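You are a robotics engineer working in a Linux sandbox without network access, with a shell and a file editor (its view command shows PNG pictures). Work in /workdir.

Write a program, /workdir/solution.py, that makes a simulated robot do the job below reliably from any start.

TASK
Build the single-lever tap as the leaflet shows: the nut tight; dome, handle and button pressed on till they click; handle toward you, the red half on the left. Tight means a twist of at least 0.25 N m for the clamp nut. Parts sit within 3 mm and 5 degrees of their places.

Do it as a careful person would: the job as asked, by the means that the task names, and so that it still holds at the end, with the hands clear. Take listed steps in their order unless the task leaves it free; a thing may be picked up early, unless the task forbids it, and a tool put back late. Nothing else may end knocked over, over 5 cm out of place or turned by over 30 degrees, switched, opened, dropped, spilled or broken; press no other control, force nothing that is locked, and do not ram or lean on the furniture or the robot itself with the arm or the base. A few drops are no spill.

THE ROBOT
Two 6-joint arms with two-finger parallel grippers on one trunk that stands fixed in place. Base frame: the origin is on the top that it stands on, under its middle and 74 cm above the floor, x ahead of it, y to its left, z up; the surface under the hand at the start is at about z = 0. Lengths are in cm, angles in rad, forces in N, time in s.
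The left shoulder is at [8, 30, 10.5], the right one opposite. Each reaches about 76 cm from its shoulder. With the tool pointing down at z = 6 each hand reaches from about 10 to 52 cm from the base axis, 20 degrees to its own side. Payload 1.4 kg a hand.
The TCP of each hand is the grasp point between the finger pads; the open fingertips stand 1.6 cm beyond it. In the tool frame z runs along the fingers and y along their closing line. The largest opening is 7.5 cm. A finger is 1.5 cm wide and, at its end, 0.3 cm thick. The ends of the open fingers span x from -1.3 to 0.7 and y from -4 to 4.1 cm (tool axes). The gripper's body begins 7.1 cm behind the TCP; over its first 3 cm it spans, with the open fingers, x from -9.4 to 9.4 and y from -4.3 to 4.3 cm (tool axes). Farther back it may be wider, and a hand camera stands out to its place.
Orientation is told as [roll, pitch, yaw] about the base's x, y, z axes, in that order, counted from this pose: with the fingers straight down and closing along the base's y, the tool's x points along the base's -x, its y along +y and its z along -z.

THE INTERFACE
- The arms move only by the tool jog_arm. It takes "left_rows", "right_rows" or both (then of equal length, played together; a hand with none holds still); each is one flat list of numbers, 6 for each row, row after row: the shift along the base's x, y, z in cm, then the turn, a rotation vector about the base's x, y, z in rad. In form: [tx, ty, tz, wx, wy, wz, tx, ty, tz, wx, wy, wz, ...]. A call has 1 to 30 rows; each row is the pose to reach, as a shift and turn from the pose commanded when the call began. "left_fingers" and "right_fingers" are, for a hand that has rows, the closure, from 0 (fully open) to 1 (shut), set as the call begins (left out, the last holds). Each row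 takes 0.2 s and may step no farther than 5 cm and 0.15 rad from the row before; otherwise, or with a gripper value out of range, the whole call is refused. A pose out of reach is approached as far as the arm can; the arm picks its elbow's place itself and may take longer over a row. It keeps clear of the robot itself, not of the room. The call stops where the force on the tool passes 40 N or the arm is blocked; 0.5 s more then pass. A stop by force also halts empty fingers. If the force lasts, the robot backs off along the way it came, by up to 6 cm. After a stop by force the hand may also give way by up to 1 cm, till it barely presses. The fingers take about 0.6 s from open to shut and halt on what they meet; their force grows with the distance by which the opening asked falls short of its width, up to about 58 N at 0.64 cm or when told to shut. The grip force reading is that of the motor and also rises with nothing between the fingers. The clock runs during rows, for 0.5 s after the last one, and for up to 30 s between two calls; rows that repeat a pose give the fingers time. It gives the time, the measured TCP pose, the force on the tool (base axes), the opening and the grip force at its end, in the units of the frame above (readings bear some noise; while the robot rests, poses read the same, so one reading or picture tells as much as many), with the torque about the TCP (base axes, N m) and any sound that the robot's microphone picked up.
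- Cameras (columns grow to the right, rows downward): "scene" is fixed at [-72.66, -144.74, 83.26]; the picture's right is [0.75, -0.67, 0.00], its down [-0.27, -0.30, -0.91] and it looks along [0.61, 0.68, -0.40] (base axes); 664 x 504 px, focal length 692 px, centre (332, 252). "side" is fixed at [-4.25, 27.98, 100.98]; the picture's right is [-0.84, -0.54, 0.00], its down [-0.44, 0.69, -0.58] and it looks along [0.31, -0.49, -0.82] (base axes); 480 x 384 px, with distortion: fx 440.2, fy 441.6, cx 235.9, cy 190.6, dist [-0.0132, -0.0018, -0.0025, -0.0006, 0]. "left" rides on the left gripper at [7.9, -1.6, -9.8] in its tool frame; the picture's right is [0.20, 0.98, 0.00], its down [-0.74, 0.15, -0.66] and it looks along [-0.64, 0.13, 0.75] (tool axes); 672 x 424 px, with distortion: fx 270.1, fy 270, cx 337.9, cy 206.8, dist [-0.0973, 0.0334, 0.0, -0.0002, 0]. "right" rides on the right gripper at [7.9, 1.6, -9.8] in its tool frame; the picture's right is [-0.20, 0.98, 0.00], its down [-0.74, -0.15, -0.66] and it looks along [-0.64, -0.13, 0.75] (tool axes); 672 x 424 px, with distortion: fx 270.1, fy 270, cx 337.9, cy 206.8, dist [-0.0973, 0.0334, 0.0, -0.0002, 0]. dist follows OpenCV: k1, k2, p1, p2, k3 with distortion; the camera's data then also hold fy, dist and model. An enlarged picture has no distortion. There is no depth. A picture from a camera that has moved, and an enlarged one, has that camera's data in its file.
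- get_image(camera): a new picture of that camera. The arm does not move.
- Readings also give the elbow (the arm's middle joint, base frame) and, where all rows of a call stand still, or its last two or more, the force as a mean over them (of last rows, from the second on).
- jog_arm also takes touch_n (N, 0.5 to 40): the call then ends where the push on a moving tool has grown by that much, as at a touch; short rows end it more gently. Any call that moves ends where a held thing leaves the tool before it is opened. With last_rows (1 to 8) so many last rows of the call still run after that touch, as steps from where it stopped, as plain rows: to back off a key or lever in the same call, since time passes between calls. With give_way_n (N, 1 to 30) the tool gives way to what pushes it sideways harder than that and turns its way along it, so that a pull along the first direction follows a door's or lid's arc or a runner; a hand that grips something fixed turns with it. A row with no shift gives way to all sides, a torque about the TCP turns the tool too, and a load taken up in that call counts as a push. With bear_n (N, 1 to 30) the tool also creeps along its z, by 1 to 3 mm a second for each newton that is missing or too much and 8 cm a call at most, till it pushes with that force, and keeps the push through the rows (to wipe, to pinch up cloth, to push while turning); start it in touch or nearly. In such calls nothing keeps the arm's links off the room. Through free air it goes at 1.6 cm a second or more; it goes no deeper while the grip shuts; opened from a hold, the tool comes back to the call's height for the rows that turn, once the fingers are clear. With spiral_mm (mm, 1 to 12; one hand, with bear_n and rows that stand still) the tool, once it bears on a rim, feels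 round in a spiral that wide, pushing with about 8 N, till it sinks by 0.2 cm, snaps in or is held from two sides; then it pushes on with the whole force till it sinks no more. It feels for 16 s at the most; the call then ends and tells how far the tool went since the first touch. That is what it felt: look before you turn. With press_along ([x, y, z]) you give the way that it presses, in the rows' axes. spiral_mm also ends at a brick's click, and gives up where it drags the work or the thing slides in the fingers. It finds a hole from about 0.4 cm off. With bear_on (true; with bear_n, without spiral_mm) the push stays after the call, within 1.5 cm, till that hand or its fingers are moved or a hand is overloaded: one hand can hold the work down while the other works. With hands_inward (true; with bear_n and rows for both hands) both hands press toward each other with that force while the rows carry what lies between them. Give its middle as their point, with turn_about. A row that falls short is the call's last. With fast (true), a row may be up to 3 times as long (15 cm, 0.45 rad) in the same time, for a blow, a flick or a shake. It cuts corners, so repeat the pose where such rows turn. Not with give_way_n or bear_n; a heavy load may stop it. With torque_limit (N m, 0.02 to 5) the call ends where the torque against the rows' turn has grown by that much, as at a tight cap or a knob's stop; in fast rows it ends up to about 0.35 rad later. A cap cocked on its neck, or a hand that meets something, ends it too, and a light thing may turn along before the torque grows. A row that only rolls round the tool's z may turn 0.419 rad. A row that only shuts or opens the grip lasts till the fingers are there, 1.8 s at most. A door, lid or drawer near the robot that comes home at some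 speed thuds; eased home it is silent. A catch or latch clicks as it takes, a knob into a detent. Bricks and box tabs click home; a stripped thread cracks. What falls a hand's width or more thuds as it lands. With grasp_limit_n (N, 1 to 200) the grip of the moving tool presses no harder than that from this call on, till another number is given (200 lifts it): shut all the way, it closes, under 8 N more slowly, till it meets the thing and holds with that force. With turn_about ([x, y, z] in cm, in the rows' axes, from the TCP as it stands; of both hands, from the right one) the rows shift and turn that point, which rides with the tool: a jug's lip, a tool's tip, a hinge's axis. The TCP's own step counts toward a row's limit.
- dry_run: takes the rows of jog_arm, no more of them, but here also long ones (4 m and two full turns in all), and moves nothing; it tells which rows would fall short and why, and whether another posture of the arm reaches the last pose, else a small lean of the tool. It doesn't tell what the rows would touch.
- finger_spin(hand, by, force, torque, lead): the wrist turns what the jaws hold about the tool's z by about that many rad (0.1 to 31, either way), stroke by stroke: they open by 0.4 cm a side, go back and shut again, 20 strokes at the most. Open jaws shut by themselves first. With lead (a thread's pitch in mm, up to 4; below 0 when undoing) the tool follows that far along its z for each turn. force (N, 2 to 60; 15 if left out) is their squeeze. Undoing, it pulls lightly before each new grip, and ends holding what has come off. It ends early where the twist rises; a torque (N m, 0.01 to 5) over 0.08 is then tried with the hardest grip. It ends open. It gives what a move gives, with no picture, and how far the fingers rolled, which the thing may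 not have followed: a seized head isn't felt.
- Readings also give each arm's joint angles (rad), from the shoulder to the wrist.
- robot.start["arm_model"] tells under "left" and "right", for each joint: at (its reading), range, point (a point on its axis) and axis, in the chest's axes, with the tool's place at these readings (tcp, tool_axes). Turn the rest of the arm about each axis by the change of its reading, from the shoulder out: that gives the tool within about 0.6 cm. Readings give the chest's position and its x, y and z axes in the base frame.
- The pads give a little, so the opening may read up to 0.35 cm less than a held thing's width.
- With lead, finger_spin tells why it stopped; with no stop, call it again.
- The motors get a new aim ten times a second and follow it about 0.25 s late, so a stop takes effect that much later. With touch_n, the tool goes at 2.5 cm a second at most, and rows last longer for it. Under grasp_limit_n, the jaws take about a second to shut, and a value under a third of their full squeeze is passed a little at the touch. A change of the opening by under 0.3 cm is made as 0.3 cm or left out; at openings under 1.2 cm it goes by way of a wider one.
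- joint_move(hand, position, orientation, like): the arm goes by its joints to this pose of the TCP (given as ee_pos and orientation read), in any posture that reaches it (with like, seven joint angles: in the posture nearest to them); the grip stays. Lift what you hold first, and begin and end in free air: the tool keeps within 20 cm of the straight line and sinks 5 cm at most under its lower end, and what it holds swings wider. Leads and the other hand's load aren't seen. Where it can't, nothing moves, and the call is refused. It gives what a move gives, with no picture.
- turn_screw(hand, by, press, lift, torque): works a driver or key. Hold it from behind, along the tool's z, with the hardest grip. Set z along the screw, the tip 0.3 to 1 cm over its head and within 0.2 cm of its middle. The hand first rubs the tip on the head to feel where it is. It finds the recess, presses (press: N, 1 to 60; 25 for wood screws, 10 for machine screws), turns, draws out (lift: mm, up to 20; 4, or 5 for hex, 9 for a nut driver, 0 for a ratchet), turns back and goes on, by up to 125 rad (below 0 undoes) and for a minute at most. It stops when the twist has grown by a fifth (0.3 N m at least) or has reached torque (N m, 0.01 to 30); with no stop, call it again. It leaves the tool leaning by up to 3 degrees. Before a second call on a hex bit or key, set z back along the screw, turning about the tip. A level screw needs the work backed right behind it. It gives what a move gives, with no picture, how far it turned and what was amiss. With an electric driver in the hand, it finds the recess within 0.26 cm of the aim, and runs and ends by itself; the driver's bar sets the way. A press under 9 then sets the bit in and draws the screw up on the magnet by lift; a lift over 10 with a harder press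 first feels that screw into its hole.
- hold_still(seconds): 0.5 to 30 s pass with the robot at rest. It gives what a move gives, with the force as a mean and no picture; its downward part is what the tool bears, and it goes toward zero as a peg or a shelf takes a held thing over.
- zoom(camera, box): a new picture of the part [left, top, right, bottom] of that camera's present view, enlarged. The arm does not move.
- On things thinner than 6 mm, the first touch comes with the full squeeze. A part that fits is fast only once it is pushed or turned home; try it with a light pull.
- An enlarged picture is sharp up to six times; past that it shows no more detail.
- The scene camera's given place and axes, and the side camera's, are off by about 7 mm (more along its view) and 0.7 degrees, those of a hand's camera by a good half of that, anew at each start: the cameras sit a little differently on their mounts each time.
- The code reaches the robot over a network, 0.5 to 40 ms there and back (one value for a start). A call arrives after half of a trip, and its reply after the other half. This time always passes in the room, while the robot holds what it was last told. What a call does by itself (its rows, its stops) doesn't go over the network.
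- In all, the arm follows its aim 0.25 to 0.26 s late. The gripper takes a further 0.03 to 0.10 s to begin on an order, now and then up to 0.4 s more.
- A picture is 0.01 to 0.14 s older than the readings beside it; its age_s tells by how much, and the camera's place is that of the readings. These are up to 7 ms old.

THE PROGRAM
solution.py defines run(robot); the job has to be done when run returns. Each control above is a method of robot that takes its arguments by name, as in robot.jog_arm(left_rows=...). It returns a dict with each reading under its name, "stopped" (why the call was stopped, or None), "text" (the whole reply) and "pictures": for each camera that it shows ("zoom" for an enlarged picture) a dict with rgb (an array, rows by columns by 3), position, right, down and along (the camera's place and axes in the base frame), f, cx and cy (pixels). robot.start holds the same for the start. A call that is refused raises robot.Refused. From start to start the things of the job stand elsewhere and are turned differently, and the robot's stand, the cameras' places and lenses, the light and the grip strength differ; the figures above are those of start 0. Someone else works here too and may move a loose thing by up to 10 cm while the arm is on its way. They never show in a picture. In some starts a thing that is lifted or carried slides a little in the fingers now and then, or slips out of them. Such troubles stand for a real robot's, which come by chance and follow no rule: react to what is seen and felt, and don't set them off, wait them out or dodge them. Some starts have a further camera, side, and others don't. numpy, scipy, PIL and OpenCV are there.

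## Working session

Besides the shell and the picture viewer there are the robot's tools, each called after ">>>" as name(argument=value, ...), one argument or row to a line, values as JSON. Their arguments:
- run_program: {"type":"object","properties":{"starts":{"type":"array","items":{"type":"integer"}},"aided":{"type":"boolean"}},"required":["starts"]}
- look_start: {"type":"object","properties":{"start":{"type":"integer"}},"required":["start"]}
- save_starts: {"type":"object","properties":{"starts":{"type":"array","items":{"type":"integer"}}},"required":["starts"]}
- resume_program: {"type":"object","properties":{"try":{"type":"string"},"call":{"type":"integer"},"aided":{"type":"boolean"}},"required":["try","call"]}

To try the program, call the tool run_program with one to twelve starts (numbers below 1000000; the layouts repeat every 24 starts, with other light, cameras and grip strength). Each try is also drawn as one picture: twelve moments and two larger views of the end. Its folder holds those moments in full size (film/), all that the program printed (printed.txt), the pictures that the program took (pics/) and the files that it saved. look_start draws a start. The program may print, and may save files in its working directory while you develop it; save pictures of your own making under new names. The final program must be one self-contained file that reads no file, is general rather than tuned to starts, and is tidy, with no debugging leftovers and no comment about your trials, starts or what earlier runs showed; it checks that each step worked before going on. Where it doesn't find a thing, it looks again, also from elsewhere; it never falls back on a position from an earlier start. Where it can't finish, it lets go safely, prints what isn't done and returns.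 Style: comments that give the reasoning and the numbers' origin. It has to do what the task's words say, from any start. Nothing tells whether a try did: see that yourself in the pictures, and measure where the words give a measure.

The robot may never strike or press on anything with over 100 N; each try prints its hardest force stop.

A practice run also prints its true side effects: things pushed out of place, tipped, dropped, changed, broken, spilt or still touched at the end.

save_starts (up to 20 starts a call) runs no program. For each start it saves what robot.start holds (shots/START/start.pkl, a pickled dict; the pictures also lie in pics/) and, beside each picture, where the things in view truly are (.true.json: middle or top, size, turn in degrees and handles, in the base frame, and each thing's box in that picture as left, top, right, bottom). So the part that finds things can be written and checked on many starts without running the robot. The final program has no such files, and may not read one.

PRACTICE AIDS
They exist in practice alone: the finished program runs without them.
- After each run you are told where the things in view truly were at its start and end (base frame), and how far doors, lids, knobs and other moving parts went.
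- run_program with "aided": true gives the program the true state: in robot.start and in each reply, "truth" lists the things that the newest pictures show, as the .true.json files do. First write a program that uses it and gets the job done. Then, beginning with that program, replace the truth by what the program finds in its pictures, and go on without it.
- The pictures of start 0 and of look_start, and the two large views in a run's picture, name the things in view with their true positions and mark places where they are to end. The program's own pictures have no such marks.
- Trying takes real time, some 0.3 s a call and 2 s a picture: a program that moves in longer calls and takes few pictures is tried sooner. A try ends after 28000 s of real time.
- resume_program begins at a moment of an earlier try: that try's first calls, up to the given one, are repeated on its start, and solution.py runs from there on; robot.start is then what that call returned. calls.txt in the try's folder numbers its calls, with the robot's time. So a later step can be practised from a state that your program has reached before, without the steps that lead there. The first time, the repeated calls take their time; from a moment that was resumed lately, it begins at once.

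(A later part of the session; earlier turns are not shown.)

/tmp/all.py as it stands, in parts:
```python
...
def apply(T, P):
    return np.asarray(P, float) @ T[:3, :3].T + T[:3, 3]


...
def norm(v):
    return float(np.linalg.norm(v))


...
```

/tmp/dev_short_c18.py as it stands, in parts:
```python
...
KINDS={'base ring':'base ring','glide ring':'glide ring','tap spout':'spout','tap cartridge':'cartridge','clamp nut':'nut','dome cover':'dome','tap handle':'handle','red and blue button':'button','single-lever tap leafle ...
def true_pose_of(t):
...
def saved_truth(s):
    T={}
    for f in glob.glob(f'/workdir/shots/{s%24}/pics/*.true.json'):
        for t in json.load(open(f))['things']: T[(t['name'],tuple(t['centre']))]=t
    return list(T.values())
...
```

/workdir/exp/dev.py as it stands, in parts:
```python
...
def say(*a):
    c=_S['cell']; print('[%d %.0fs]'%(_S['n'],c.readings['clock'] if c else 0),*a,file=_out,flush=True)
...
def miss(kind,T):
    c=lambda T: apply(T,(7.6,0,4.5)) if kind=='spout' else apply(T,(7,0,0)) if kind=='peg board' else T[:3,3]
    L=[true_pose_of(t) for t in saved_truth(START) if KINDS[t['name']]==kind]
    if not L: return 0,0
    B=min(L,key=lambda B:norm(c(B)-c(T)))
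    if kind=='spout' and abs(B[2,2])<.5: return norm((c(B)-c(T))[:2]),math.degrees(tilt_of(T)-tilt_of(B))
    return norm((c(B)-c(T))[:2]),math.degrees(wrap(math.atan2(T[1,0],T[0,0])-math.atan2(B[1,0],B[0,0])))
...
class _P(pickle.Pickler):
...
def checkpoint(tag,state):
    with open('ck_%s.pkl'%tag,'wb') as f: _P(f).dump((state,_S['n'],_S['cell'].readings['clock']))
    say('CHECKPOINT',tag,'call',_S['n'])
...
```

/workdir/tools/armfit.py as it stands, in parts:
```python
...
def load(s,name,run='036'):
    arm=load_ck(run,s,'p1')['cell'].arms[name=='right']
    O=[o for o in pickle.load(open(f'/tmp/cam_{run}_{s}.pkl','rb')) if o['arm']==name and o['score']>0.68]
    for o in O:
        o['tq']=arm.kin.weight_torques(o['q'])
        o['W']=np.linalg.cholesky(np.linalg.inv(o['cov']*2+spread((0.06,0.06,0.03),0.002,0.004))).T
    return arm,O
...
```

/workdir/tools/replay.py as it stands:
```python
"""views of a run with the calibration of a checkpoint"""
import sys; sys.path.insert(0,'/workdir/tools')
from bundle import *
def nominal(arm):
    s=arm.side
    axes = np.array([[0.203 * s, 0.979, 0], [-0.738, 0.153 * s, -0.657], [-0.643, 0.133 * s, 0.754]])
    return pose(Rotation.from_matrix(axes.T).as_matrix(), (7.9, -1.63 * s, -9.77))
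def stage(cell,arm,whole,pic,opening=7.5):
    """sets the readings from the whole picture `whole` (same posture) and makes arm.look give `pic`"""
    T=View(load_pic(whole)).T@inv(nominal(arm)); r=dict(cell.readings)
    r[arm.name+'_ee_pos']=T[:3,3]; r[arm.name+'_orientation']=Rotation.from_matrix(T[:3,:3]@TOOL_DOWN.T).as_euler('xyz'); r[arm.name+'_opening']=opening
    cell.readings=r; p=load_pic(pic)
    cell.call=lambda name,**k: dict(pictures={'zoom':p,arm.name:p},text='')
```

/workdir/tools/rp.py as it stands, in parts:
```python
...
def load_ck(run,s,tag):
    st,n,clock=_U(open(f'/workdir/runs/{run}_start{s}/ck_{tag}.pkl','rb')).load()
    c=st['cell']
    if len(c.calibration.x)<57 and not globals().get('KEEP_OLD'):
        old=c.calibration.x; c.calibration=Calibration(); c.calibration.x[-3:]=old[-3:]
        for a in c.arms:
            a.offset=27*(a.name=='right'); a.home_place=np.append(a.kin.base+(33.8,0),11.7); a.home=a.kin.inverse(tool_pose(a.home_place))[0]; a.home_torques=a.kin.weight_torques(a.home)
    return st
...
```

```bash
cd /workdir; python - <<'E'
import json,glob
for s in range(24):
    for f in glob.glob(f'shots/{s}/pics/*.true.json'):
        L=[t for t in json.load(open(f))['things'] if 'spout' in t['name']]
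        if L: t=L[0]; print(s,t['centre'],t['yaw'],t['tilt']); break
E
ls exp; cat exp/survey*.py 2>/dev/null | head -40; cat tools/rp.py; cat src/h_plan.py
```

```text
0 [48.3, 15.0, 2.0] 94.0 90
1 [48.9, 24.3, 2.6] 6.0 20
2 [64.7, 36.3, 5.8] 145.0 1
3 [64.4, 37.4, 5.8] 142.0 1
4 [40.4, 33.7, 2.3] 143.0 90
5 [55.9, 37.5, 2.0] 167.0 90
6 [21.1, 57.1, 2.6] -178.0 20
7 [23.8, -27.0, 2.6] -112.0 20
8 [65.6, 30.3, 2.6] -61.0 90
9 [55.7, 31.9, 5.8] 152.0 1
10 [48.9, 29.4, 3.2] -121.0 15
11 [45.3, 9.1, 5.8] -180.0 1
12 [33.5, 27.9, 2.2] 151.0 101
13 [48.9, 32.2, 3.2] -137.0 15
14 [40.6, 25.7, 2.6] -132.0 90
15 [46.7, 30.6, 2.5] 93.0 90
16 [42.4, 39.0, 2.8] -88.0 22
17 [29.3, 28.2, 2.6] -70.0 20
18 [42.8, 5.3, 2.6] -66.0 20
19 [17.9, 12.3, 2.6] -52.0 20
20 [60.3, 34.5, 5.8] 163.0 1
21 [46.6, 7.9, 2.6] -18.0 20
22 [65.1, 39.2, 3.2] -145.0 15
23 [43.3, 27.3, 3.3] 6.0 26
base0.py
dev.py
e1.py
e2.py
e3.py
e4.py
flip.py
full.py
p1.py
p2.py
p3.py
probe.py
s1.py
s2.py
short.py
short2.py
t1.py
t2.py
import sys,io; sys.path.insert(0,'/workdir/tools')
from sv import *
class _U(pickle.Unpickler):
    def persistent_load(self,p): return globals()[p[1]] if p[0]=='cls' else None
def load_ck(run,s,tag):
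    st,n,clock=_U(open(f'/workdir/runs/{run}_start{s}/ck_{tag}.pkl','rb')).load()
    c=st['cell']
    if len(c.calibration.x)<57 and not globals().get('KEEP_OLD'):
        old=c.calibration.x; c.calibration=Calibration(); c.calibration.x[-3:]=old[-3:]
        for a in c.arms:
            a.offset=27*(a.name=='right'); a.home_place=np.append(a.kin.base+(33.8,0),11.7); a.home=a.kin.inverse(tool_pose(a.home_place))[0]; a.home_torques=a.kin.weight_torques(a.home)
    return st
def whole_views(run,s,cell):
    for f in sorted(glob.glob(f'/workdir/runs/{run}_start{s}/pics/*.png')):
        name=f.split('_')[-1][:-4]
        if name not in('left','right') or f.split('/')[-1].startswith('000'): continue
        arm=cell.arms[name=='right']; v=View(load_pic(f))
        v.blockers=[(Shape(*hand_pieces(0,0.12)),inv(arm.mount))]
        yield f.split('/')[-1],arm,v
# ------------------------------------------------------------ choosing grasps
class Part:
    """How a kind of part is held and how it goes on.

    width: across the grip. lows: heights over its underside for the fingertips' lowest corner.
    top: upper end of the gripped wall. entry: height of its underside over the table where the
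    close fit begins. keyed: whether its turn matters. click: the push (N) at which it snaps home.
    """

    def __init__(self, width, lows, top, entry, keyed=False, click=0):
        self.width, self.lows, self.top, self.entry, self.keyed, self.click = width, lows, top, entry, keyed, click


PARTS = {
    "base ring": Part(5.8, (0.15,), 1.04, BODY_TOP),
    "glide ring": Part(5.5, (-0.3, 0.02), 0.36, BODY_TOP),
    "spout": Part(5.5, (2.0,), 4.7, BODY_TOP, keyed=True),
    "cartridge": Part(3.48, (2.62,), 3.4, BODY_TOP, keyed=True),
    "nut": Part(4.8, (0.7,), 2.55, 11.4),
    "dome": Part(5.5, (1.0,), 2.9, 11.9, click=25),
    "handle": Part(4.5, (0.35,), 1.7, 14.0, keyed=True, click=20),
    "button": Part(2.0, (0.15,), 0.9, 15.2, keyed=True, click=8),
}


class Step:
    """A part's kind, the height of its underside when it is home, and the height to which it is led.

    A part that is screwed or clicks is `secured` once that has been felt or heard. The `whim` grows
    with each setback, and adds so much chance to the costs that other ways get tried.
    """

    def __init__(self, kind, seat, halt):
        self.kind, self.seat, self.halt, self.part = kind, seat, halt, PARTS[kind]
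        self.thing, self.secured, self.whim = None, kind != "nut" and not self.part.click, 0.0

    def home(self, yaw=0.0):
        """The part's pose on the tap. The spout hangs in its play by the weight of its tube."""
        droop = pose(rot([0, 0.031, 0]), (-0.07, 0, 0)) if self.kind == "spout" else np.eye(4)
        return flat_pose(0, 0, self.seat, yaw) @ droop


# The leaflet's order. The rings slide the last bit by themselves, where the palm would meet the
# body's top or the fingertips the part below. The nut stops at its thread, the last three at their catches.
STEPS = [("base ring", 1.8, 3.0), ("glide ring", 2.9, 3.25), ("spout", 3.35, 3.3), ("glide ring", 8.14, 8.5),
         ("cartridge", 8.0, 8.0), ("nut", 9.2, 9.65), ("dome", 8.62, 8.8), ("handle", 12.7, 12.85),
         ("button", 14.7, 14.8)]
# With this lean the wrist's centre is right over the fingertips: a push then hardly bends the wrist.
BEST_LEAN = 0.24
LEANS = (-0.3, -0.15, 0.0, 0.12, BEST_LEAN, 0.36, 0.48, 0.6, 0.72, 0.82, 0.91, 0.95)
HOVER = 5.0
# The fingers come this much wider than the part; the second figure is for where things stand close.
SPARES = (1.8, 0.9)
# With a ring any lower than this, the palm comes near the body's top.
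LOWEST = 3.4
# What it costs to put a part down and take it anew, on the scale of pose_cost.
REGRASP = 2.0


def pad_grasp(point, R, depth):
    """The tool pose that puts the pads, `depth` behind the fingertips, on a point."""
    return pose(R, np.array(point) - R @ [0.05, 0, TIP - depth])


class Grasps:
    """The ways to hold a kind of part: tool poses in its axes, widths and costs.

    Those of one `style` differ only by a turn about the part's axis. Those of style -1 serve only
    to move the part about: to fetch it out of a corner, to stand it up or to swivel it.
    """

    def __init__(self, kind):
        part, rows, around = PARTS[kind], [], np.arange(24) * math.pi / 12
        for style, (low, lean) in enumerate(itertools.product(part.lows, LEANS)):
            depth = min(0.7, (part.top - low) / 2)
            # A fingertip is 1.06 cm wide, so its lower corner hangs by half of that times the lean.
            height = low + depth * math.cos(lean) + 0.53 * abs(math.sin(lean))
            if height < part.top + 0.25:
                cost = (2.5 + 0.4 * part.click) * (lean - BEST_LEAN) ** 2 + 1.5 * (low != part.lows[0])
                # With more lean, neither the button's top nor the tap's board shows, and these tell its turn.
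                cost += 3 * (kind == "button" and lean > 0.6)
                # A thin ring meets only the pads' lower corners, which a lean draws back from its middle.
                ahead = 0.35 * math.sin(lean) * (kind == "glide ring")
                # From 0.85 rad on the camera sees a ring edge on, and can't lead it onto the tap.
                blind = kind.endswith("ring") and lean > 0.85
                rows += [(pad_grasp(rot(a * UP) @ (ahead, 0, height), tool_pose(UP, a, lean)[:3, :3], depth),
                          part.width, -1 if blind else style, cost) for a in around]
        if len(SOLIDS[kind]) > 1:
            free = Space(SOLIDS[kind][1:]).clearance(carried(np.array([r[0] for r in rows]), hand_balls(part.width)))
            rows = [row for row, clear in zip(rows, free) if clear > 0.3]
        if kind not in ("spout", "glide ring"):
            # From all round, for when it has fallen over.
            for lean, a in itertools.product(np.arange(-16, 16) * math.pi / 16, around):
                point = (0, 0, part.top / 2 + math.copysign(0.22, math.cos(lean)))
                rows.append((pad_grasp(point, tool_pose(UP, a, lean)[:3, :3], min(0.5, 0.3 * part.top)),
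                             part.width, -1, 0.6))
        if kind.endswith("ring"):
            # By the wall, which takes the least room. A flat finger in the bore adds 0.2 cm to its width.
            wall, depth = part.width / 2 - 1.95, 0.3 * part.top
            for side, lean, a in itertools.product((1, -1), (0, BEST_LEAN, 0.48), around):
                point = rot(a * UP) @ (0, side * (part.width - wall) / 2, 0.15 + depth + 0.53 * math.sin(lean))
                rows.append((pad_grasp(point, tool_pose(UP, a, lean)[:3, :3], depth), wall, -1, 0.4))
        if kind == "spout":
            # Across the tube: from above, aslant, and from a side for when it lies.
            # The farther from the centre of weight, the worse.
            ways = [(0, lean) for lean in (0, 0.3, 0.6, 0.9, 1.2)] + [
                (side * about, lean) for side in (1, -1) for about in (0.6, 0.8, 1.0, 1.3, 1.57, 1.85, 2.15, 2.45)
                for lean in (-0.3, 0, 0.3, 0.6, 0.85)]
            for x, heading, (about, lean) in itertools.product((6.0, 7.5, 9.0, 11.0, 13.0), (0, math.pi), ways):
                R = TUBE_AXES @ rot([about, 0, 0]) @ tool_pose(UP, heading, lean)[:3, :3]
                point = (x, 0, 2.25 + 0.49 * (x - 3.81))
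                rows.append((pad_grasp(point, R, 0.6 - 0.3 * abs(lean) * (about != 0)), 2.1, -1, 0.4 * (x - 5)))
        if kind == "handle":
            # Across the lever: its width, or its thickness for when it lies on a side.
            for x, heading, lean, side in itertools.product((4.2, 6.5), (0, math.pi), LEANS[::2], (0, 1, -1)):
                R = rot([side * math.pi / 2, 0, 0]) @ tool_pose(UP, heading, lean)[:3, :3]
                rows.append((LEVER @ pad_grasp((x, 0, 0), R, 0.5), 0.69 if side else 1.75, -1, 0.4 * (x - 3)))
        own = Space(SOLIDS[kind])
        rows = [row for row in rows
                if row[2] >= 0 or own.clearance(carried(row[0], hand_balls(row[1] + SPARES[1]))) > 0.25]
        self.G, self.width, self.style, self.cost = (np.array(column) for column in zip(*rows))


grasps_of = functools.cache(Grasps)


def over(arm, T, height):
    """Tool poses (..., 4, 4) raised by a height. Far out, the arm can rise only on an arc round its shoulder."""
    out, T = (T[..., :3, 3] - np.append(arm.kin.base, 0)) * (1, 1, 0), T.copy()
    T[..., :3, 3] += height * (UP - 0.25 * unit(out) * (np.linalg.norm(out, axis=-1, keepdims=True) > 62))
    return T


def pose_cost(arm, way, balls, space):
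    """How hard it is for the tool to pass the poses along the first axis of `way`; inf if it can't."""
    way = np.asarray(way)
    cost, ok = np.full(way.shape[1:-2], np.inf), way[0, ..., 2, 2] < -0.4
    q, margin = arm.reach(way[:, ok])
    # The tremor and the wind-up for a push need about 0.04 rad of each joint's range.
    cost[ok] = np.where(margin > 0.04, 0.1 / np.maximum(margin, 0.04) + 0.12 * q[..., 5] ** 2, np.inf).max(0)
    q, ok = q[:, np.isfinite(cost[ok])], np.isfinite(cost)
    # The balls hold about 0.2 cm of spare; to use that up is the last resort.
    gaps = np.min([room(arm, angles, balls, space) for angles in q], 0) if ok.any() else 0
    cost[ok] += np.where(gaps > -0.2, 0.25 / np.maximum(gaps, 0.18) + 25 * np.maximum(0.18 - gaps, 0), np.inf)
    return cost


def taking_costs(arm, kind, T, space, spare, heights=(0, 1.5, HOVER), thin=1):
    """For part poses (..., 4, 4) and each grasp the cost of going there, the fingers wider by `spare`."""
    grasps = grasps_of(kind)
    cost = np.empty(T.shape[:-2] + grasps.cost.shape)
    for width in set(grasps.width):
        these = grasps.width == width
        tool = T[..., None, :, :] @ grasps.G[these]
        cost[..., these] = pose_cost(arm, [over(arm, tool, height) for height in heights],
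                                     hand_balls(min(width + spare, FULL_OPENING))[::thin], space)
    return cost


def stack_top(cell, but=None):
    return max([BODY_TOP] + [T[2, 3] + shape_of(thing.kind).vertices[:, 2].max()
                             for thing, T in cell.stack.items() if thing.kind != "spout" and thing is not but])


def planning_space(cell, arm, but=None):
    return cell.space(arm, but, parked(cell.other(arm)))


class Plan:
    """The cheapest transfer of a thing, given for each arm and grasp the costs of taking it and of going on.

    With `targets`, poses in the tap's axes, the plan ends on the tap; without, on the table.
    """

    def __init__(self, cell, thing, taking, onward, targets=None):
        grasps, T, total = grasps_of(thing.kind), cell.pose_of(thing), taking + onward
        spare, a, number = np.unravel_index(total.argmin(), total.shape)
        self.thing, self.arm, self.cost = thing, cell.arms[a], total.min()
        if self.cost == math.inf:
            # The nearer hand may yet find a way by a closer look.
            self.arm = min(cell.arms, key=lambda arm: norm(arm.kin.base - T[:2, 3]))
        self.grasp, self.width = grasps.G[number], grasps.width[number]
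        self.target = None if targets is None else targets[a, number]
        self.opening = min(self.width + SPARES[spare], FULL_OPENING)


def reaching_costs(cell, thing, whim):
    """The cost of taking a thing, for each of the SPARES, arms and grasps.

    The fingers have to get round it, and must meet nothing else as they shut: a push on a rib would
    turn its board. An arm that has failed at it is shunned, most of all with a like grasp.
    """
    T = cell.pose_of(thing)
    wide = [[taking_costs(arm, thing.kind, T, planning_space(cell, arm), spare) for arm in cell.arms]
            for spare in SPARES]
    shut = [taking_costs(arm, thing.kind, T, planning_space(cell, arm, thing), 0, (0,)) for arm in cell.arms]
    cost = np.maximum(wide, shut) + np.reshape((0, 0.8), (2, 1, 1))
    for plan in thing.failures:
        unlike = np.linalg.norm((grasps_of(thing.kind).G - plan.grasp)[:, :3] * (1, 1, 1, 0.1), axis=(1, 2))
        cost[:, cell.arms.index(plan.arm)] += 1 + 2 * np.exp(-(unlike / 0.5) ** 2)
    return cost + whim * cell.chance.random(cost.shape[1:])


def turning_room(thing):
    """The nut needs room to be turned; 0.8 rad each way gives strokes of a quarter turn at least."""
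    return (0, -0.8, 0.8) if thing.kind == "nut" else (0,)


def pushing_cost(cell, arm, step):
    """Beyond 42 cm the arm is so soft that the wind-up for a hard push may count as a blockage."""
    return step.part.click * max(norm(cell.tap[:2, 3] - arm.kin.base) - 42, 0) / 100


def fitting_costs(cell, thing, step):
    """For each arm and grasp the cost of fitting the part with it, and the part's pose on the tap then."""
    grasps, balls = grasps_of(thing.kind), hand_balls(step.part.width + 0.8)
    G, style = grasps.G, grasps.style
    way = [cell.tap @ flat_pose(0, 0, z, turn) @ G for turn in turning_room(thing)
           for z in (max(LOWEST, step.seat), stack_top(cell, thing) + 1.5)]
    cost = np.array([pose_cost(arm, way, balls, planning_space(cell, arm, thing)) + pushing_cost(cell, arm, step)
                     for arm in cell.arms]) + np.where(style >= 0, grasps.cost, np.inf)
    best = np.tile(np.arange(len(G)), (2, 1))
    for s in () if step.part.keyed else set(style):
        # A round part goes on with whatever turn suits the arm best.
        best[:, style == s] = np.where(style == s, cost, np.inf).argmin(1)[:, None]
    return np.take_along_axis(cost, best, 1), pose(p=(0, 0, step.seat)) @ G[best] @ np.linalg.inv(G)


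@functools.cache
def releases(kind):
    """For each rest in SET_DOWN the poses over a spot from which a part settles in it, the level one
    first, and their costs.

    The hand leans by 0.8 rad at most, so a part may have to be let go tipped, or a little over the
    table. One that is upside down gets no farther than onto its side, and has to be taken once more.
    """
    middle, poses, costs = shape_of(kind, 24).middle, [], []
    sizes = (0.1, 0.2, 0.35, 0.5, 0.7, 1.35, 1.57, 1.8, 2.7)
    tips = [(0, 0)] + list(itertools.product(sizes, np.arange(24) * math.pi / 12))
    for rest, (size, a), drop in itertools.product(SET_DOWN[kind], tips, (0, 0.4, 0.8)):
        T = resting(kind, rot([size * math.cos(a), size * math.sin(a), 0]) @ rest[:3, :3])
        poses.append(shifted(T, drop * UP - apply(T, middle) * (1, 1, 0)))
        costs.append(4 * size + 2 * drop + 3 * abs(apply(poses[-1] - rest, middle)[2]) + 10 * (size > 1))
    return np.reshape(poses, (len(SET_DOWN[kind]), -1, 4, 4)), np.reshape(costs, (len(SET_DOWN[kind]), -1))


@functools.cache
def tipping_costs(kind):
    """For each rest in SET_DOWN and each grasp the cost of the best release that keeps the hand over the table."""
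    grasps = grasps_of(kind)
    hands = np.array([carried(G, hand_balls(width + 1)) for G, width in zip(grasps.G, grasps.width)])
    return np.array([np.min([np.where((apply(T, hands[..., :3])[..., 2] - hands[..., 3]).min(1) > 0.1, cost, np.inf)
                             for T, cost in zip(*of_rest)], 0) for of_rest in zip(*releases(kind))])


def free_places(cell, thing):
    """Eight free spots between the things, where there surely is table, each with twelve turns."""
    bases = np.array([arm.kin.base for arm in cell.arms])
    hull = cv2.convexHull(np.float32([*bases, *(T[:2, 3] for _, T in cell.standing())]))
    spots = np.array([(x, y, 0.5) for x in range(0, 70, 2) for y in range(-70, 71, 2)
                      if cv2.pointPolygonTest(hull, (x, y), True) > -2])
    reach = np.linalg.norm(spots[:, None, :2] - bases, axis=2)
    # Wide gaps are best, and about 38 cm from an arm's foot, or from both; close to the robot is worst.
    worth = np.minimum(cell.space(but=thing).distance(spots) - shape_of(thing.kind, 24).radius, 6)
    worth -= 0.3 * np.abs(reach - 38).min(1) + 0.08 * np.maximum(reach.max(1) - 45, 0)
    worth -= np.maximum(24 - reach.min(1), 0) + np.maximum(20 - spots[:, 0], 0) * (np.abs(spots[:, 1]) < 30)
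    places = []
    for _ in range(8):
        spot = spots[worth.argmax()]
        worth[np.linalg.norm(spots - spot, axis=1) < 7] = -np.inf
        places += [flat_pose(*spot[:2], 0, turn) for turn in np.arange(12) * math.pi / 6]
    return np.array(places)


class Detour:
    """The ways of a part onto the tap by the table, with up to three new grips.

    `lying` is the cost of the rest of the way for each rest in SET_DOWN and each of the `places`,
    `holding` that for each arm and grasp with which the part is first brought to one of them.
    """

    def __init__(self, cell, thing, step):
        kind, grasps = thing.kind, grasps_of(thing.kind)
        self.places, space = free_places(cell, thing), cell.space(but=thing)
        poses = self.places @ releases(kind)[0][:, :1]
        self.free = np.array([space.clearance(carried(T, part_balls(kind, np.eye(4)))) > 1.5 for T in poses])
        # At a free spot every third ball of the hand tells enough; the part itself is in no grasp's way.
        there = np.array([[taking_costs(arm, kind, T, planning_space(cell, arm, thing), SPARES[1], (0, HOVER), 3)
                           for T in poses] for arm in cell.arms]) + np.where(self.free, 0, np.inf)[..., None]
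        direct, self.holding = fitting_costs(cell, thing, step)[0], np.inf
        for _ in range(3):
            self.lying = (there + np.minimum(direct, self.holding)[:, None, None]).min((0, 3))
            level = there + self.lying[..., None]
            # For a tipped release the arm's reach is only supposed, so it counts as one more grip.
            tipped = level.min((2, 3))[..., None] + tipping_costs(kind) + REGRASP
            self.holding = (np.minimum(level.min(2), tipped).min(1) + REGRASP
                            + np.where(grasps.style < 0, grasps.cost, grasps.cost / 3))


def under_spout(cell, thing):
    """Whether a loose part would meet the spout as it is lifted."""
    spout = next(other for other in cell.things if other.kind == "spout")
    if thing is spout or spout.T is None:
        return False
    way = np.concatenate([part_balls(thing.kind, shifted(thing.T, rise * UP)) for rise in (1.5, 3, HOVER)])
    return Space(solids_at("spout", cell.pose_of(spout))).clearance(way) < 0


def plan_fitting(cell, thing, step):
    """The way of a loose part onto the tap: straight, or first to where it can be taken better."""
    taking = reaching_costs(cell, thing, step.whim) + 5 * under_spout(cell, thing)
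    direct, targets = fitting_costs(cell, thing, step)
    plans = [Plan(cell, thing, taking, direct, targets)]
    if plans[0].cost > taking.min() + direct.min() + REGRASP + 1:
        plans.append(Plan(cell, thing, taking, Detour(cell, thing, step).holding))
    return min(plans, key=lambda plan: plan.cost)


def plan_on_tap(cell, step, target, swivel):
    """A grasp for a part that is on the tap, to swivel it or else to push it on to the target."""
    thing, grasps = step.thing, grasps_of(step.kind)
    lowest = shifted(target, max(LOWEST - target[2, 3], 0) * UP)
    way = np.array([cell.tap @ flat_pose(0, 0, 0, turn) @ blend(cell.stack[thing], lowest, share)
                    for share in (0.5, 1) for turn in turning_room(thing)])
    onward = np.array([taking_costs(arm, step.kind, way, planning_space(cell, arm, thing), SPARES[1]).max(0)
                       + pushing_cost(cell, arm, step) for arm in cell.arms])
    onward += np.where(grasps.style < 0, 0 if swivel else np.inf, grasps.cost)
    return Plan(cell, thing, reaching_costs(cell, thing, step.whim), onward,
                np.broadcast_to(target, onward.shape + (4, 4)))
```

```bash
cd /workdir; cat > /tmp/sv_stats.py <<'E'
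import sys; sys.path.insert(0,'/workdir/tools')
from replay import *
import re
def missd(kind,T,s):
    c=lambda T: apply(T,(7.6,0,4.5)) if kind=='spout' else apply(T,(7,0,0)) if kind=='peg board' else T[:3,3]
    L=[true_pose_of(t) for t in saved_truth(s) if KINDS[t['name']]==kind]
    if not L: return 0
    return min(norm((c(B)-c(T))[:2]) for B in L)
n=0
for f in sorted(glob.glob('/workdir/runs/0*_start*/ck_p1.pkl')):
    run,s=f.split('/')[-2].split('_start')
    if int(run[:3])<int(sys.argv[1]): continue
    try: cell=load_ck(run,s,'p1')['cell']
    except Exception as e: continue
    n+=1
    bad=[(t.kind,round(t.quality,2),None if t.T is None else round(missd(t.kind,t.T,int(s)),1)) for t in cell.things if t.T is None or not t.sure or missd(t.kind,t.T,int(s))>3.5]
    if bad: print(run,s,'L%d'%(int(s)%24),bad)
print(n)
E
python /tmp/sv_stats.py 30
```

```text
034 17 L17 [('cartridge', 1.0, 29.6), ('dome', 1.0, 14.0), ('handle', 1.0, 23.7), ('button', 1.0, 7.0)]
035 17 L17 [('cartridge', 0.0, 28.0), ('nut', 0.0, 4.0), ('dome', 0.0, 17.0), ('handle', 1.0, 23.7), ('button', 0.0, 10.1)]
036 36 L12 [('base ring', 0.0, None), ('handle', np.float64(0.62), 2.7)]
036 38 L14 [('button', 0.0, None)]
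036 43 L19 [('base ring', np.float64(0.67), 0.2)]
036 45 L21 [('handle', 0.65, 0.5), ('glide ring', 0.65, 0.3)]
036 46 L22 [('spout', 0.65, 1.7)]
036 47 L23 [('spout', np.float64(0.64), 2.4)]
036 55 L7 [('ribbed board', np.float64(0.68), 1.1)]
037 48 L0 [('nut', 0.65, 2.5)]
037 49 L1 [('base ring', np.float64(0.58), 0.1)]
037 50 L2 [('peg board', 0.0, None)]
037 51 L3 [('cartridge', 0.0, None)]
037 52 L4 [('base ring', 0.0, None)]
037 54 L6 [('spout', 0.65, 0.5), ('handle', np.float64(0.61), 0.3)]
037 56 L8 [('spout', 0.65, 1.0)]
037 57 L9 [('spout', np.float64(0.89), 3.7), ('peg board', np.float64(0.77), 3.6)]
037 58 L10 [('spout', 0.65, 2.7)]
037 61 L13 [('spout', np.float64(0.57), 67.7)]
037 66 L18 [('base ring', 0.65, 38.8), ('handle', np.float64(0.67), 0.3), ('ribbed board', 0.65, 0.2), ('glide ring', 0.65, 0.3)]
037 79 L7 [('base ring', np.float64(0.55), 78.9)]
038 103 L7 [('base ring', np.float64(0.52), 0.3), ('ribbed board', np.float64(0.61), 0.3)]
038 62 L14 [('spout', 0.0, None)]
038 63 L15 [('spout', 0.65, 0.2)]
038 64 L16 [('cartridge', 0.65, 0.9), ('nut', 0.0, None), ('dome', 0.0, None), ('button', 0.0, None)]
038 65 L17 [('nut', np.float64(0.53), 0.2)]
038 68 L20 [('dome', np.float64(0.67), 0.5)]
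038 76 L4 [('base ring', np.float64(0.58), 0.1), ('nut', np.float64(0.63), 0.1)]
041 1011 L3 [('peg board', 0.0, None)]
041 1012 L4 [('base ring', np.float64(0.52), 0.1), ('nut', np.float64(0.65), 0.2)]
041 1015 L7 [('base ring', 0.0, None)]
041 1016 L8 [('spout', 0.65, 0.5)]
041 1017 L9 [('peg board', 0.0, None)]
041 1026 L18 [('ribbed board', 0.65, 0.3), ('glide ring', 0.65, 0.2)]
041 1029 L21 [('ribbed board', np.float64(0.64), 0.2)]
042 2017 L1 [('spout', np.float64(0.64), 0.9)]
042 2018 L2 [('peg board', 0.0, None)]
042 2022 L6 [('spout', np.float64(0.52), 73.3)]
042 2023 L7 [('base ring', np.float64(0.66), 0.2)]
042 2028 L12 [('cartridge', np.float64(0.64), 0.1)]
042 2029 L13 [('handle', np.float64(0.69), 23.3)]
043 3004 L4 [('base ring', np.float64(0.66), 0.2)]
043 3018 L18 [('peg board', np.float64(0.66), 0.4), ('ribbed board', 0.0, None), ('glide ring', 0.65, 0.3)]
046 4026 L18 [('peg board', 0.65, 0.2), ('ribbed board', 0.65, 0.2), ('glide ring', 0.65, 0.3)]
046 4050 L18 [('base ring', 0.65, 37.7), ('peg board', 0.65, 1.5), ('ribbed board', 0.65, 1.3), ('glide ring', 0.65, 1.1)]
046 4074 L18 [('peg board', 0.65, 0.3), ('ribbed board', np.float64(0.6), 0.2), ('glide ring', 0.65, 0.4)]
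046 4098 L18 [('peg board', 0.65, 0.3), ('ribbed board', 0.65, 0.1), ('glide ring', 0.65, 0.3)]
046 4122 L18 [('peg board', 0.65, 0.3), ('ribbed board', 0.65, 0.2), ('glide ring', 0.65, 0.3)]
046 4146 L18 [('ribbed board', np.float64(0.65), 0.5), ('glide ring', 0.65, 0.2)]
046 5000 L8 [('nut', np.float64(0.62), 0.5)]
046 5005 L13 [('spout', np.float64(0.67), 1.0)]
050 4026 L18 [('peg board', 0.65, 0.3), ('ribbed board', 0.65, 0.2), ('glide ring', 0.65, 0.3)]
050 4122 L18 [('peg board', 0.65, 0.3), ('ribbed board', 0.65, 0.4), ('glide ring', 0.65, 0.3)]
050 5010 L18 [('peg board', 0.65, 0.2), ('ribbed board', 0.0, None), ('glide ring', 0.65, 0.3)]
050 5034 L18 [('handle', np.float64(0.55), 0.1), ('peg board', 0.65, 0.3), ('ribbed board', 0.65, 0.4), ('glide ring', 0.65, 0.3)]
050 5047 L7 [('base ring', np.float64(0.55), 80.6)]
050 5058 L18 [('peg board', 0.65, 0.3), ('ribbed board', 0.0, None), ('glide ring', 0.65, 0.3)]
050 5082 L18 [('glide ring', 0.65, 0.3)]
050 5106 L18 [('ribbed board', 0.0, None), ('glide ring', 0.65, 0.3)]
050 5130 L18 [('peg board', 0.65, 0.4), ('ribbed board', np.float64(0.58), 0.2), ('glide ring', 0.65, 0.3)]
052 6000 L0 [('nut', np.float64(0.67), 0.2)]
052 6004 L4 [('base ring', np.float64(0.62), 0.3)]
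052 6008 L8 [('nut', np.float64(0.62), 0.2)]
052 6010 L10 [('spout', 0.0, None)]
052 6034 L10 [('spout', 0.65, 6.1)]
052 6035 L11 [('spout', np.float64(0.65), 0.9), ('nut', np.float64(0.67), 0.2)]
108
```

```bash
cd /workdir; cat > exp/only_survey.py <<'E'
def persist(cell,step,action):
    checkpoint('p1',dict(cell=cell,p=1))
    for t in cell.things: say('FINAL',t.kind,'q %.2f'%t.quality,'' if t.T is None else 'off %.1f yaw %.0f'%miss(t.kind,t.T))
    return False
def withdraw(cell): pass
_offers=offers
def offers(cell,arm,sight,kind,rests,bar):
    r=_offers(cell,arm,sight,kind,rests,bar)
    if kind=='spout':
        _S['j']=_S.get('j',0)+1
        with open('sp%02d.pkl'%_S['j'],'wb') as f: _P(f).dump(dict(cell=cell,arm=arm.name,view=sight.view,evidence={m:e.astype(np.float16) for m,e in sight.evidence.items()},table_pixels=sight.table_pixels,rests=rests,bar=bar))
    return r
_run3=run
def run(robot):
    _S['robot']=robot; _run3(robot)
E
python tools/build.py exp/dev.py exp/full.py exp/only_survey.py; sed -n 1,200p src/d_vision.py; df -h /workdir | tail -1
```

```text
# --------------------------------------------------------------------- vision
class View:
    """A picture without distortion, and the pose of its camera."""

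    def __init__(self, picture, T=None):
        rgb, self.f = picture["rgb"], float(picture["f"])
        self.centre = np.array([picture["cx"], picture["cy"]], float) - 0.5
        if picture.get("dist") is not None:
            K = np.array([[self.f, 0, self.centre[0]], [0, picture.get("fy", self.f), self.centre[1]], [0, 0, 1]])
            square = K.copy()
            square[1, 1] = self.f
            rgb = cv2.undistort(rgb, K, np.array(picture["dist"], float), None, square)
        self.rgb = rgb
        self.size = np.array(rgb.shape[1::-1])
        self.smooth = cv2.GaussianBlur(rgb.astype(np.float32), (0, 0), 0.7)
        axes = np.array([picture["right"], picture["down"], picture["along"]], float).T
        self.T = pose(Rotation.from_matrix(axes).as_matrix(), picture["position"]) if T is None else T
        # An edge within this many pixels counts as found: 1.3, or 0.25 mm at the hand's distance.
        self.tolerance = max(1.3, self.f * 0.025 / 13)
        self.blockers = []  # (shape, pose in the camera's axes) of what stands in the way
        self.gains = np.ones(3, np.float32)  # for red, green and blue, to take out the camera's cast
        self._responses = None

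    @property
    def eye(self):
        return self.T[:3, 3]

    def pixels(self, C):
        return self.centre + self.f * C[..., :2] / np.maximum(C[..., 2:], 0.3)

    def project(self, P):
        return self.pixels(apply(inv(self.T), P))

    def rays(self, uv):
        x = (np.asarray(uv, float) - self.centre) / self.f
        return unit(np.concatenate([x, np.ones_like(x[..., :1])], -1)) @ self.T[:3, :3].T

    def on_level(self, uv, z):
        d = self.rays(uv)
        return self.eye + d * ((z - self.eye[2]) / np.minimum(d[..., 2:], -1e-3))

    def inside(self, uv, margin=2):
        return ((uv >= margin) & (uv <= self.size - 1 - margin)).all(-1)

    def sample(self, uv):
        uv = np.asarray(uv, np.float32)
        flat = cv2.remap(self.smooth, uv.reshape(len(uv), -1, 2), None, cv2.INTER_LINEAR,
                         borderMode=cv2.BORDER_REPLICATE)
        return flat.reshape(uv.shape[:-1] + (3,))

    def hidden(self, C, bodies):
        """Which points lie behind a face of one of the (shape, pose) bodies, all in the camera's axes."""
        out = np.zeros(len(C), bool)
        if not len(C):
            return out
        x = (C[:, :2] / C[:, 2:]).astype(np.float32)
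        for shape, A in bodies:
            front = shape.facing(inv(A)[:3, 3])
            corners = apply(A, shape.vertices)[shape.quads[front]]
            normals = shape.normals[front] @ A[:3, :3].T
            q = (corners[..., :2] / np.maximum(corners[..., 2:], 0.05)).astype(np.float32)
            lo, hi = q.min(1), q.max(1)
            near = (lo < x.max(0)).all(1) & (hi > x.min(0)).all(1) & (corners[..., 2].min(1) > 0.05)
            q, lo, hi, corners, normals = q[near], lo[near], hi[near], corners[near], normals[near]
            i, f = np.nonzero((x[:, None, 0] >= lo[:, 0]) & (x[:, None, 0] <= hi[:, 0])
                              & (x[:, None, 1] >= lo[:, 1]) & (x[:, None, 1] <= hi[:, 1]))
            side, to = (np.roll(q, -1, 1) - q)[f], x[i, None] - q[f]
            within = (side[..., 0] * to[..., 1] - side[..., 1] * to[..., 0] <= 1e-9).all(1)
            i, f = i[within], f[within]
            share = (normals[f] * corners[f].mean(1)).sum(1) / np.minimum((normals[f] * C[i]).sum(1), -1e-9)
            out[i[(1 - share) * C[i, 2] > 0.08]] = True
        return out

    def edge_points(self, shape, T, spacing, others=(), clip=True):
        """Points on the shape's edges that should show, about `spacing` pixels apart."""
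        A = inv(self.T) @ T
        front = shape.facing(inv(A)[:3, 3])[shape.edge_faces]
        contour = front[:, 0] != front[:, 1]
        edge = np.nonzero(contour | (front[:, 0] & (shape.creased | shape.painted)))[0]
        ends = apply(A, shape.vertices[shape.edges[edge]])
        ahead = ends[..., 2].min(1) > 1.0
        edge, ends = edge[ahead], ends[ahead]
        uv = self.pixels(ends)
        length = np.minimum(np.linalg.norm(uv[:, 1] - uv[:, 0], axis=1), 3000)
        total = np.concatenate([[0], np.cumsum(length)])
        at = np.arange(spacing / 2, total[-1], spacing)
        k = np.searchsorted(total, at) - 1
        t = ((at - total[k]) / length[k])[:, None]
        C = ends[k, 0] * (1 - t) + ends[k, 1] * t
        keep = ~self.hidden(C, [(shape, A)] + [(other, inv(self.T) @ B) for other, B in others])
        whole = max(keep.sum(), 1)
        if clip:
            keep &= self.inside(self.pixels(C), 3)
            keep[keep] = ~self.hidden(C[keep], self.blockers)
        k, C = k[keep], C[keep]
        e = edge[k]
        d = unit(uv[k, 1] - uv[k, 0])
        # Normals point away from the face that shows, which is outward at an outline.
        normal = np.stack([-d[:, 1], d[:, 0]], 1) * np.where(front[e, 0], 1, -1)[:, None]
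        return dict(P=apply(inv(A), C), uv=self.pixels(C), normal=normal,
                    strong=contour[e] | shape.painted[e], share=len(C) / whole)

    def edge_strength(self, uv, normal, reach):
        """Colour step across each edge point, at offsets of -reach to reach pixels."""
        offsets = np.arange(-2 * reach - 2, 2 * reach + 3) / 2
        along = np.stack([-normal[:, 1], normal[:, 0]], 1)
        line = uv[:, None] + offsets[None, :, None] * normal[:, None]
        colour = sum(self.sample(line + k * along[:, None]) for k in (-1.5, 0, 1.5)) / 3
        step = np.linalg.norm(colour[:, 3:] - colour[:, :-3], axis=2) / 1.5
        return (offsets[3:] + offsets[:-3]) / 2, step


def nearest_edges(view, uv, normal, reach):
    """For each point the offset of the likeliest edge within reach, and how clear it is (0..1)."""
    offsets, step = view.edge_strength(uv, normal, reach)
    peak = (step[:, 1:-1] >= step[:, :-2]) & (step[:, 1:-1] > step[:, 2:])
    # Steps under about 2 grey levels a pixel are grain; over about 12 they are all alike.
    clear = np.clip((step[:, 1:-1] - 1.5) / (step[:, 1:-1] + 6.0), 0, 1) * peak
    k = (clear * np.exp(-0.5 * (offsets[1:-1] / (0.7 * reach)) ** 2)).argmax(1)
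    i = np.arange(len(uv))
    a, b, c = step[i, k], step[i, k + 1], step[i, k + 2]
    return offsets[k + 1] + 0.25 * (a - c) / np.minimum(a - 2 * b + c, -1e-6) * peak[i, k], clear[i, k]


def pixel_jacobian(view, W, normal, pivot):
    """How far world points move along their normals in the picture, for a shift and a turn."""
    C = apply(inv(view.T), W)
    g = np.c_[normal, -(normal * C[:, :2]).sum(1) / C[:, 2]] * (view.f / C[:, 2:]) @ view.T[:3, :3].T
    return np.c_[g, np.cross(W - pivot, g)]


class Fit:
    """A fitted pose, the share of its edges that the picture bears out, and its covariance.

    The surprise is the squared distance from the prior pose, in standard deviations; the share
    tells how much of the shape is in the picture and not hidden; the support is the number of edge
    points that speak for the pose, beyond the 30 % that find some edge by chance.
    """

    def __init__(self, T, score=0.0, count=0, covariance=None, support=0.0):
        self.T, self.score, self.count, self.covariance, self.support = T, score, count, covariance, support
        self.prior, self.surprise, self.share = T, 0.0, 0.0

    def or_better(self, other):
        """Another fit takes over if it is clearly better, and not merely by hiding its doubtful edges."""
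        return other if other.score > self.score + 0.05 and other.support > self.support else self


def spread(shift, tilt, turn=None, axis=UP):
    """Covariance of a pose: shift in cm, tilt of `axis` and turn about it in rad."""
    C, along = np.zeros((6, 6)), np.outer(axis, axis)
    C[:3, :3] = np.diag(np.broadcast_to(shift, 3) ** 2.0)
    C[3:, 3:] = (np.eye(3) - along) * tilt ** 2 + along * (turn or tilt) ** 2
    return C


def refine(views, shape, T, covariance, reaches=(8, 5, 3, 2), others=(), prior=None):
    """Pulls a shape's edges onto those of the pictures, as far as `covariance` about `prior` allows."""
    prior = T if prior is None else prior
    stiffness = np.linalg.inv(covariance)
    fit = Fit(T)
    for reach in reaches:
        matches = []
        for view in views:
            size = view.f * shape.radius / max(norm(apply(T, shape.middle) - view.eye), shape.radius)
            e = view.edge_points(shape, T, float(np.clip(size / 30, 2, 5)), others)
            if len(e["P"]) >= 8:
                offset, clear = nearest_edges(view, e["uv"], e["normal"], reach)
                matches.append((view, e, e["uv"] + offset[:, None] * e["normal"], clear))
        if not matches:
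            return Fit(T)
        for _ in range(4):
            H, g = stiffness.copy(), -stiffness @ gap(T, prior)
            good = total = 0
            for view, e, found, clear in matches:
                W = apply(T, e["P"])
                miss = ((found - view.project(W)) * e["normal"]).sum(1)
                # Nearer to the lens than the fingertips, a shape's small faults show large.
                far = np.minimum(np.linalg.norm(W - view.eye, axis=1) / 12, 1)
                weight = np.where(e["strong"], 1.0, 0.4) * far
                good += (weight * np.minimum(clear / 0.4, 1) * (far * np.abs(miss) < view.tolerance)).sum()
                total += weight.sum()
                # Neighbouring points err together, so each counts as good to 2 pixels only.
                w = weight * clear / (1 + (miss / (0.3 * reach)) ** 2) * (far / 2.0) ** 2
                J = pixel_jacobian(view, W, e["normal"], T[:3, 3])
                H += J.T @ (J * w[:, None])
                g += J.T @ (w * miss)
            T = nudged(T, np.linalg.solve(H, g))
        fit = Fit(T, good / total, sum(len(m[3]) for m in matches), np.linalg.inv(H), good - 0.3 * total)
    fit.prior, fit.surprise = prior, float(gap(T, prior) @ stiffness @ gap(T, prior))
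    fit.share = matches[0][1]["share"]
    return fit


def edge_responses(view):
    """For 8 directions, how clearly an edge runs across that direction near each pixel."""
    if view._responses is None:
        gx, gy = (cv2.Sobel(view.smooth, cv2.CV_32F, *d, scale=1 / 8) for d in ((1, 0), (0, 1)))
        xx, xy, yy = (cv2.GaussianBlur((a * b).sum(2), (0, 0), 0.8) for a, b in ((gx, gx), (gx, gy), (gy, gy)))
        size = np.sqrt(xx + yy)
/dev/vda        252G   17G   65G  20% /
```

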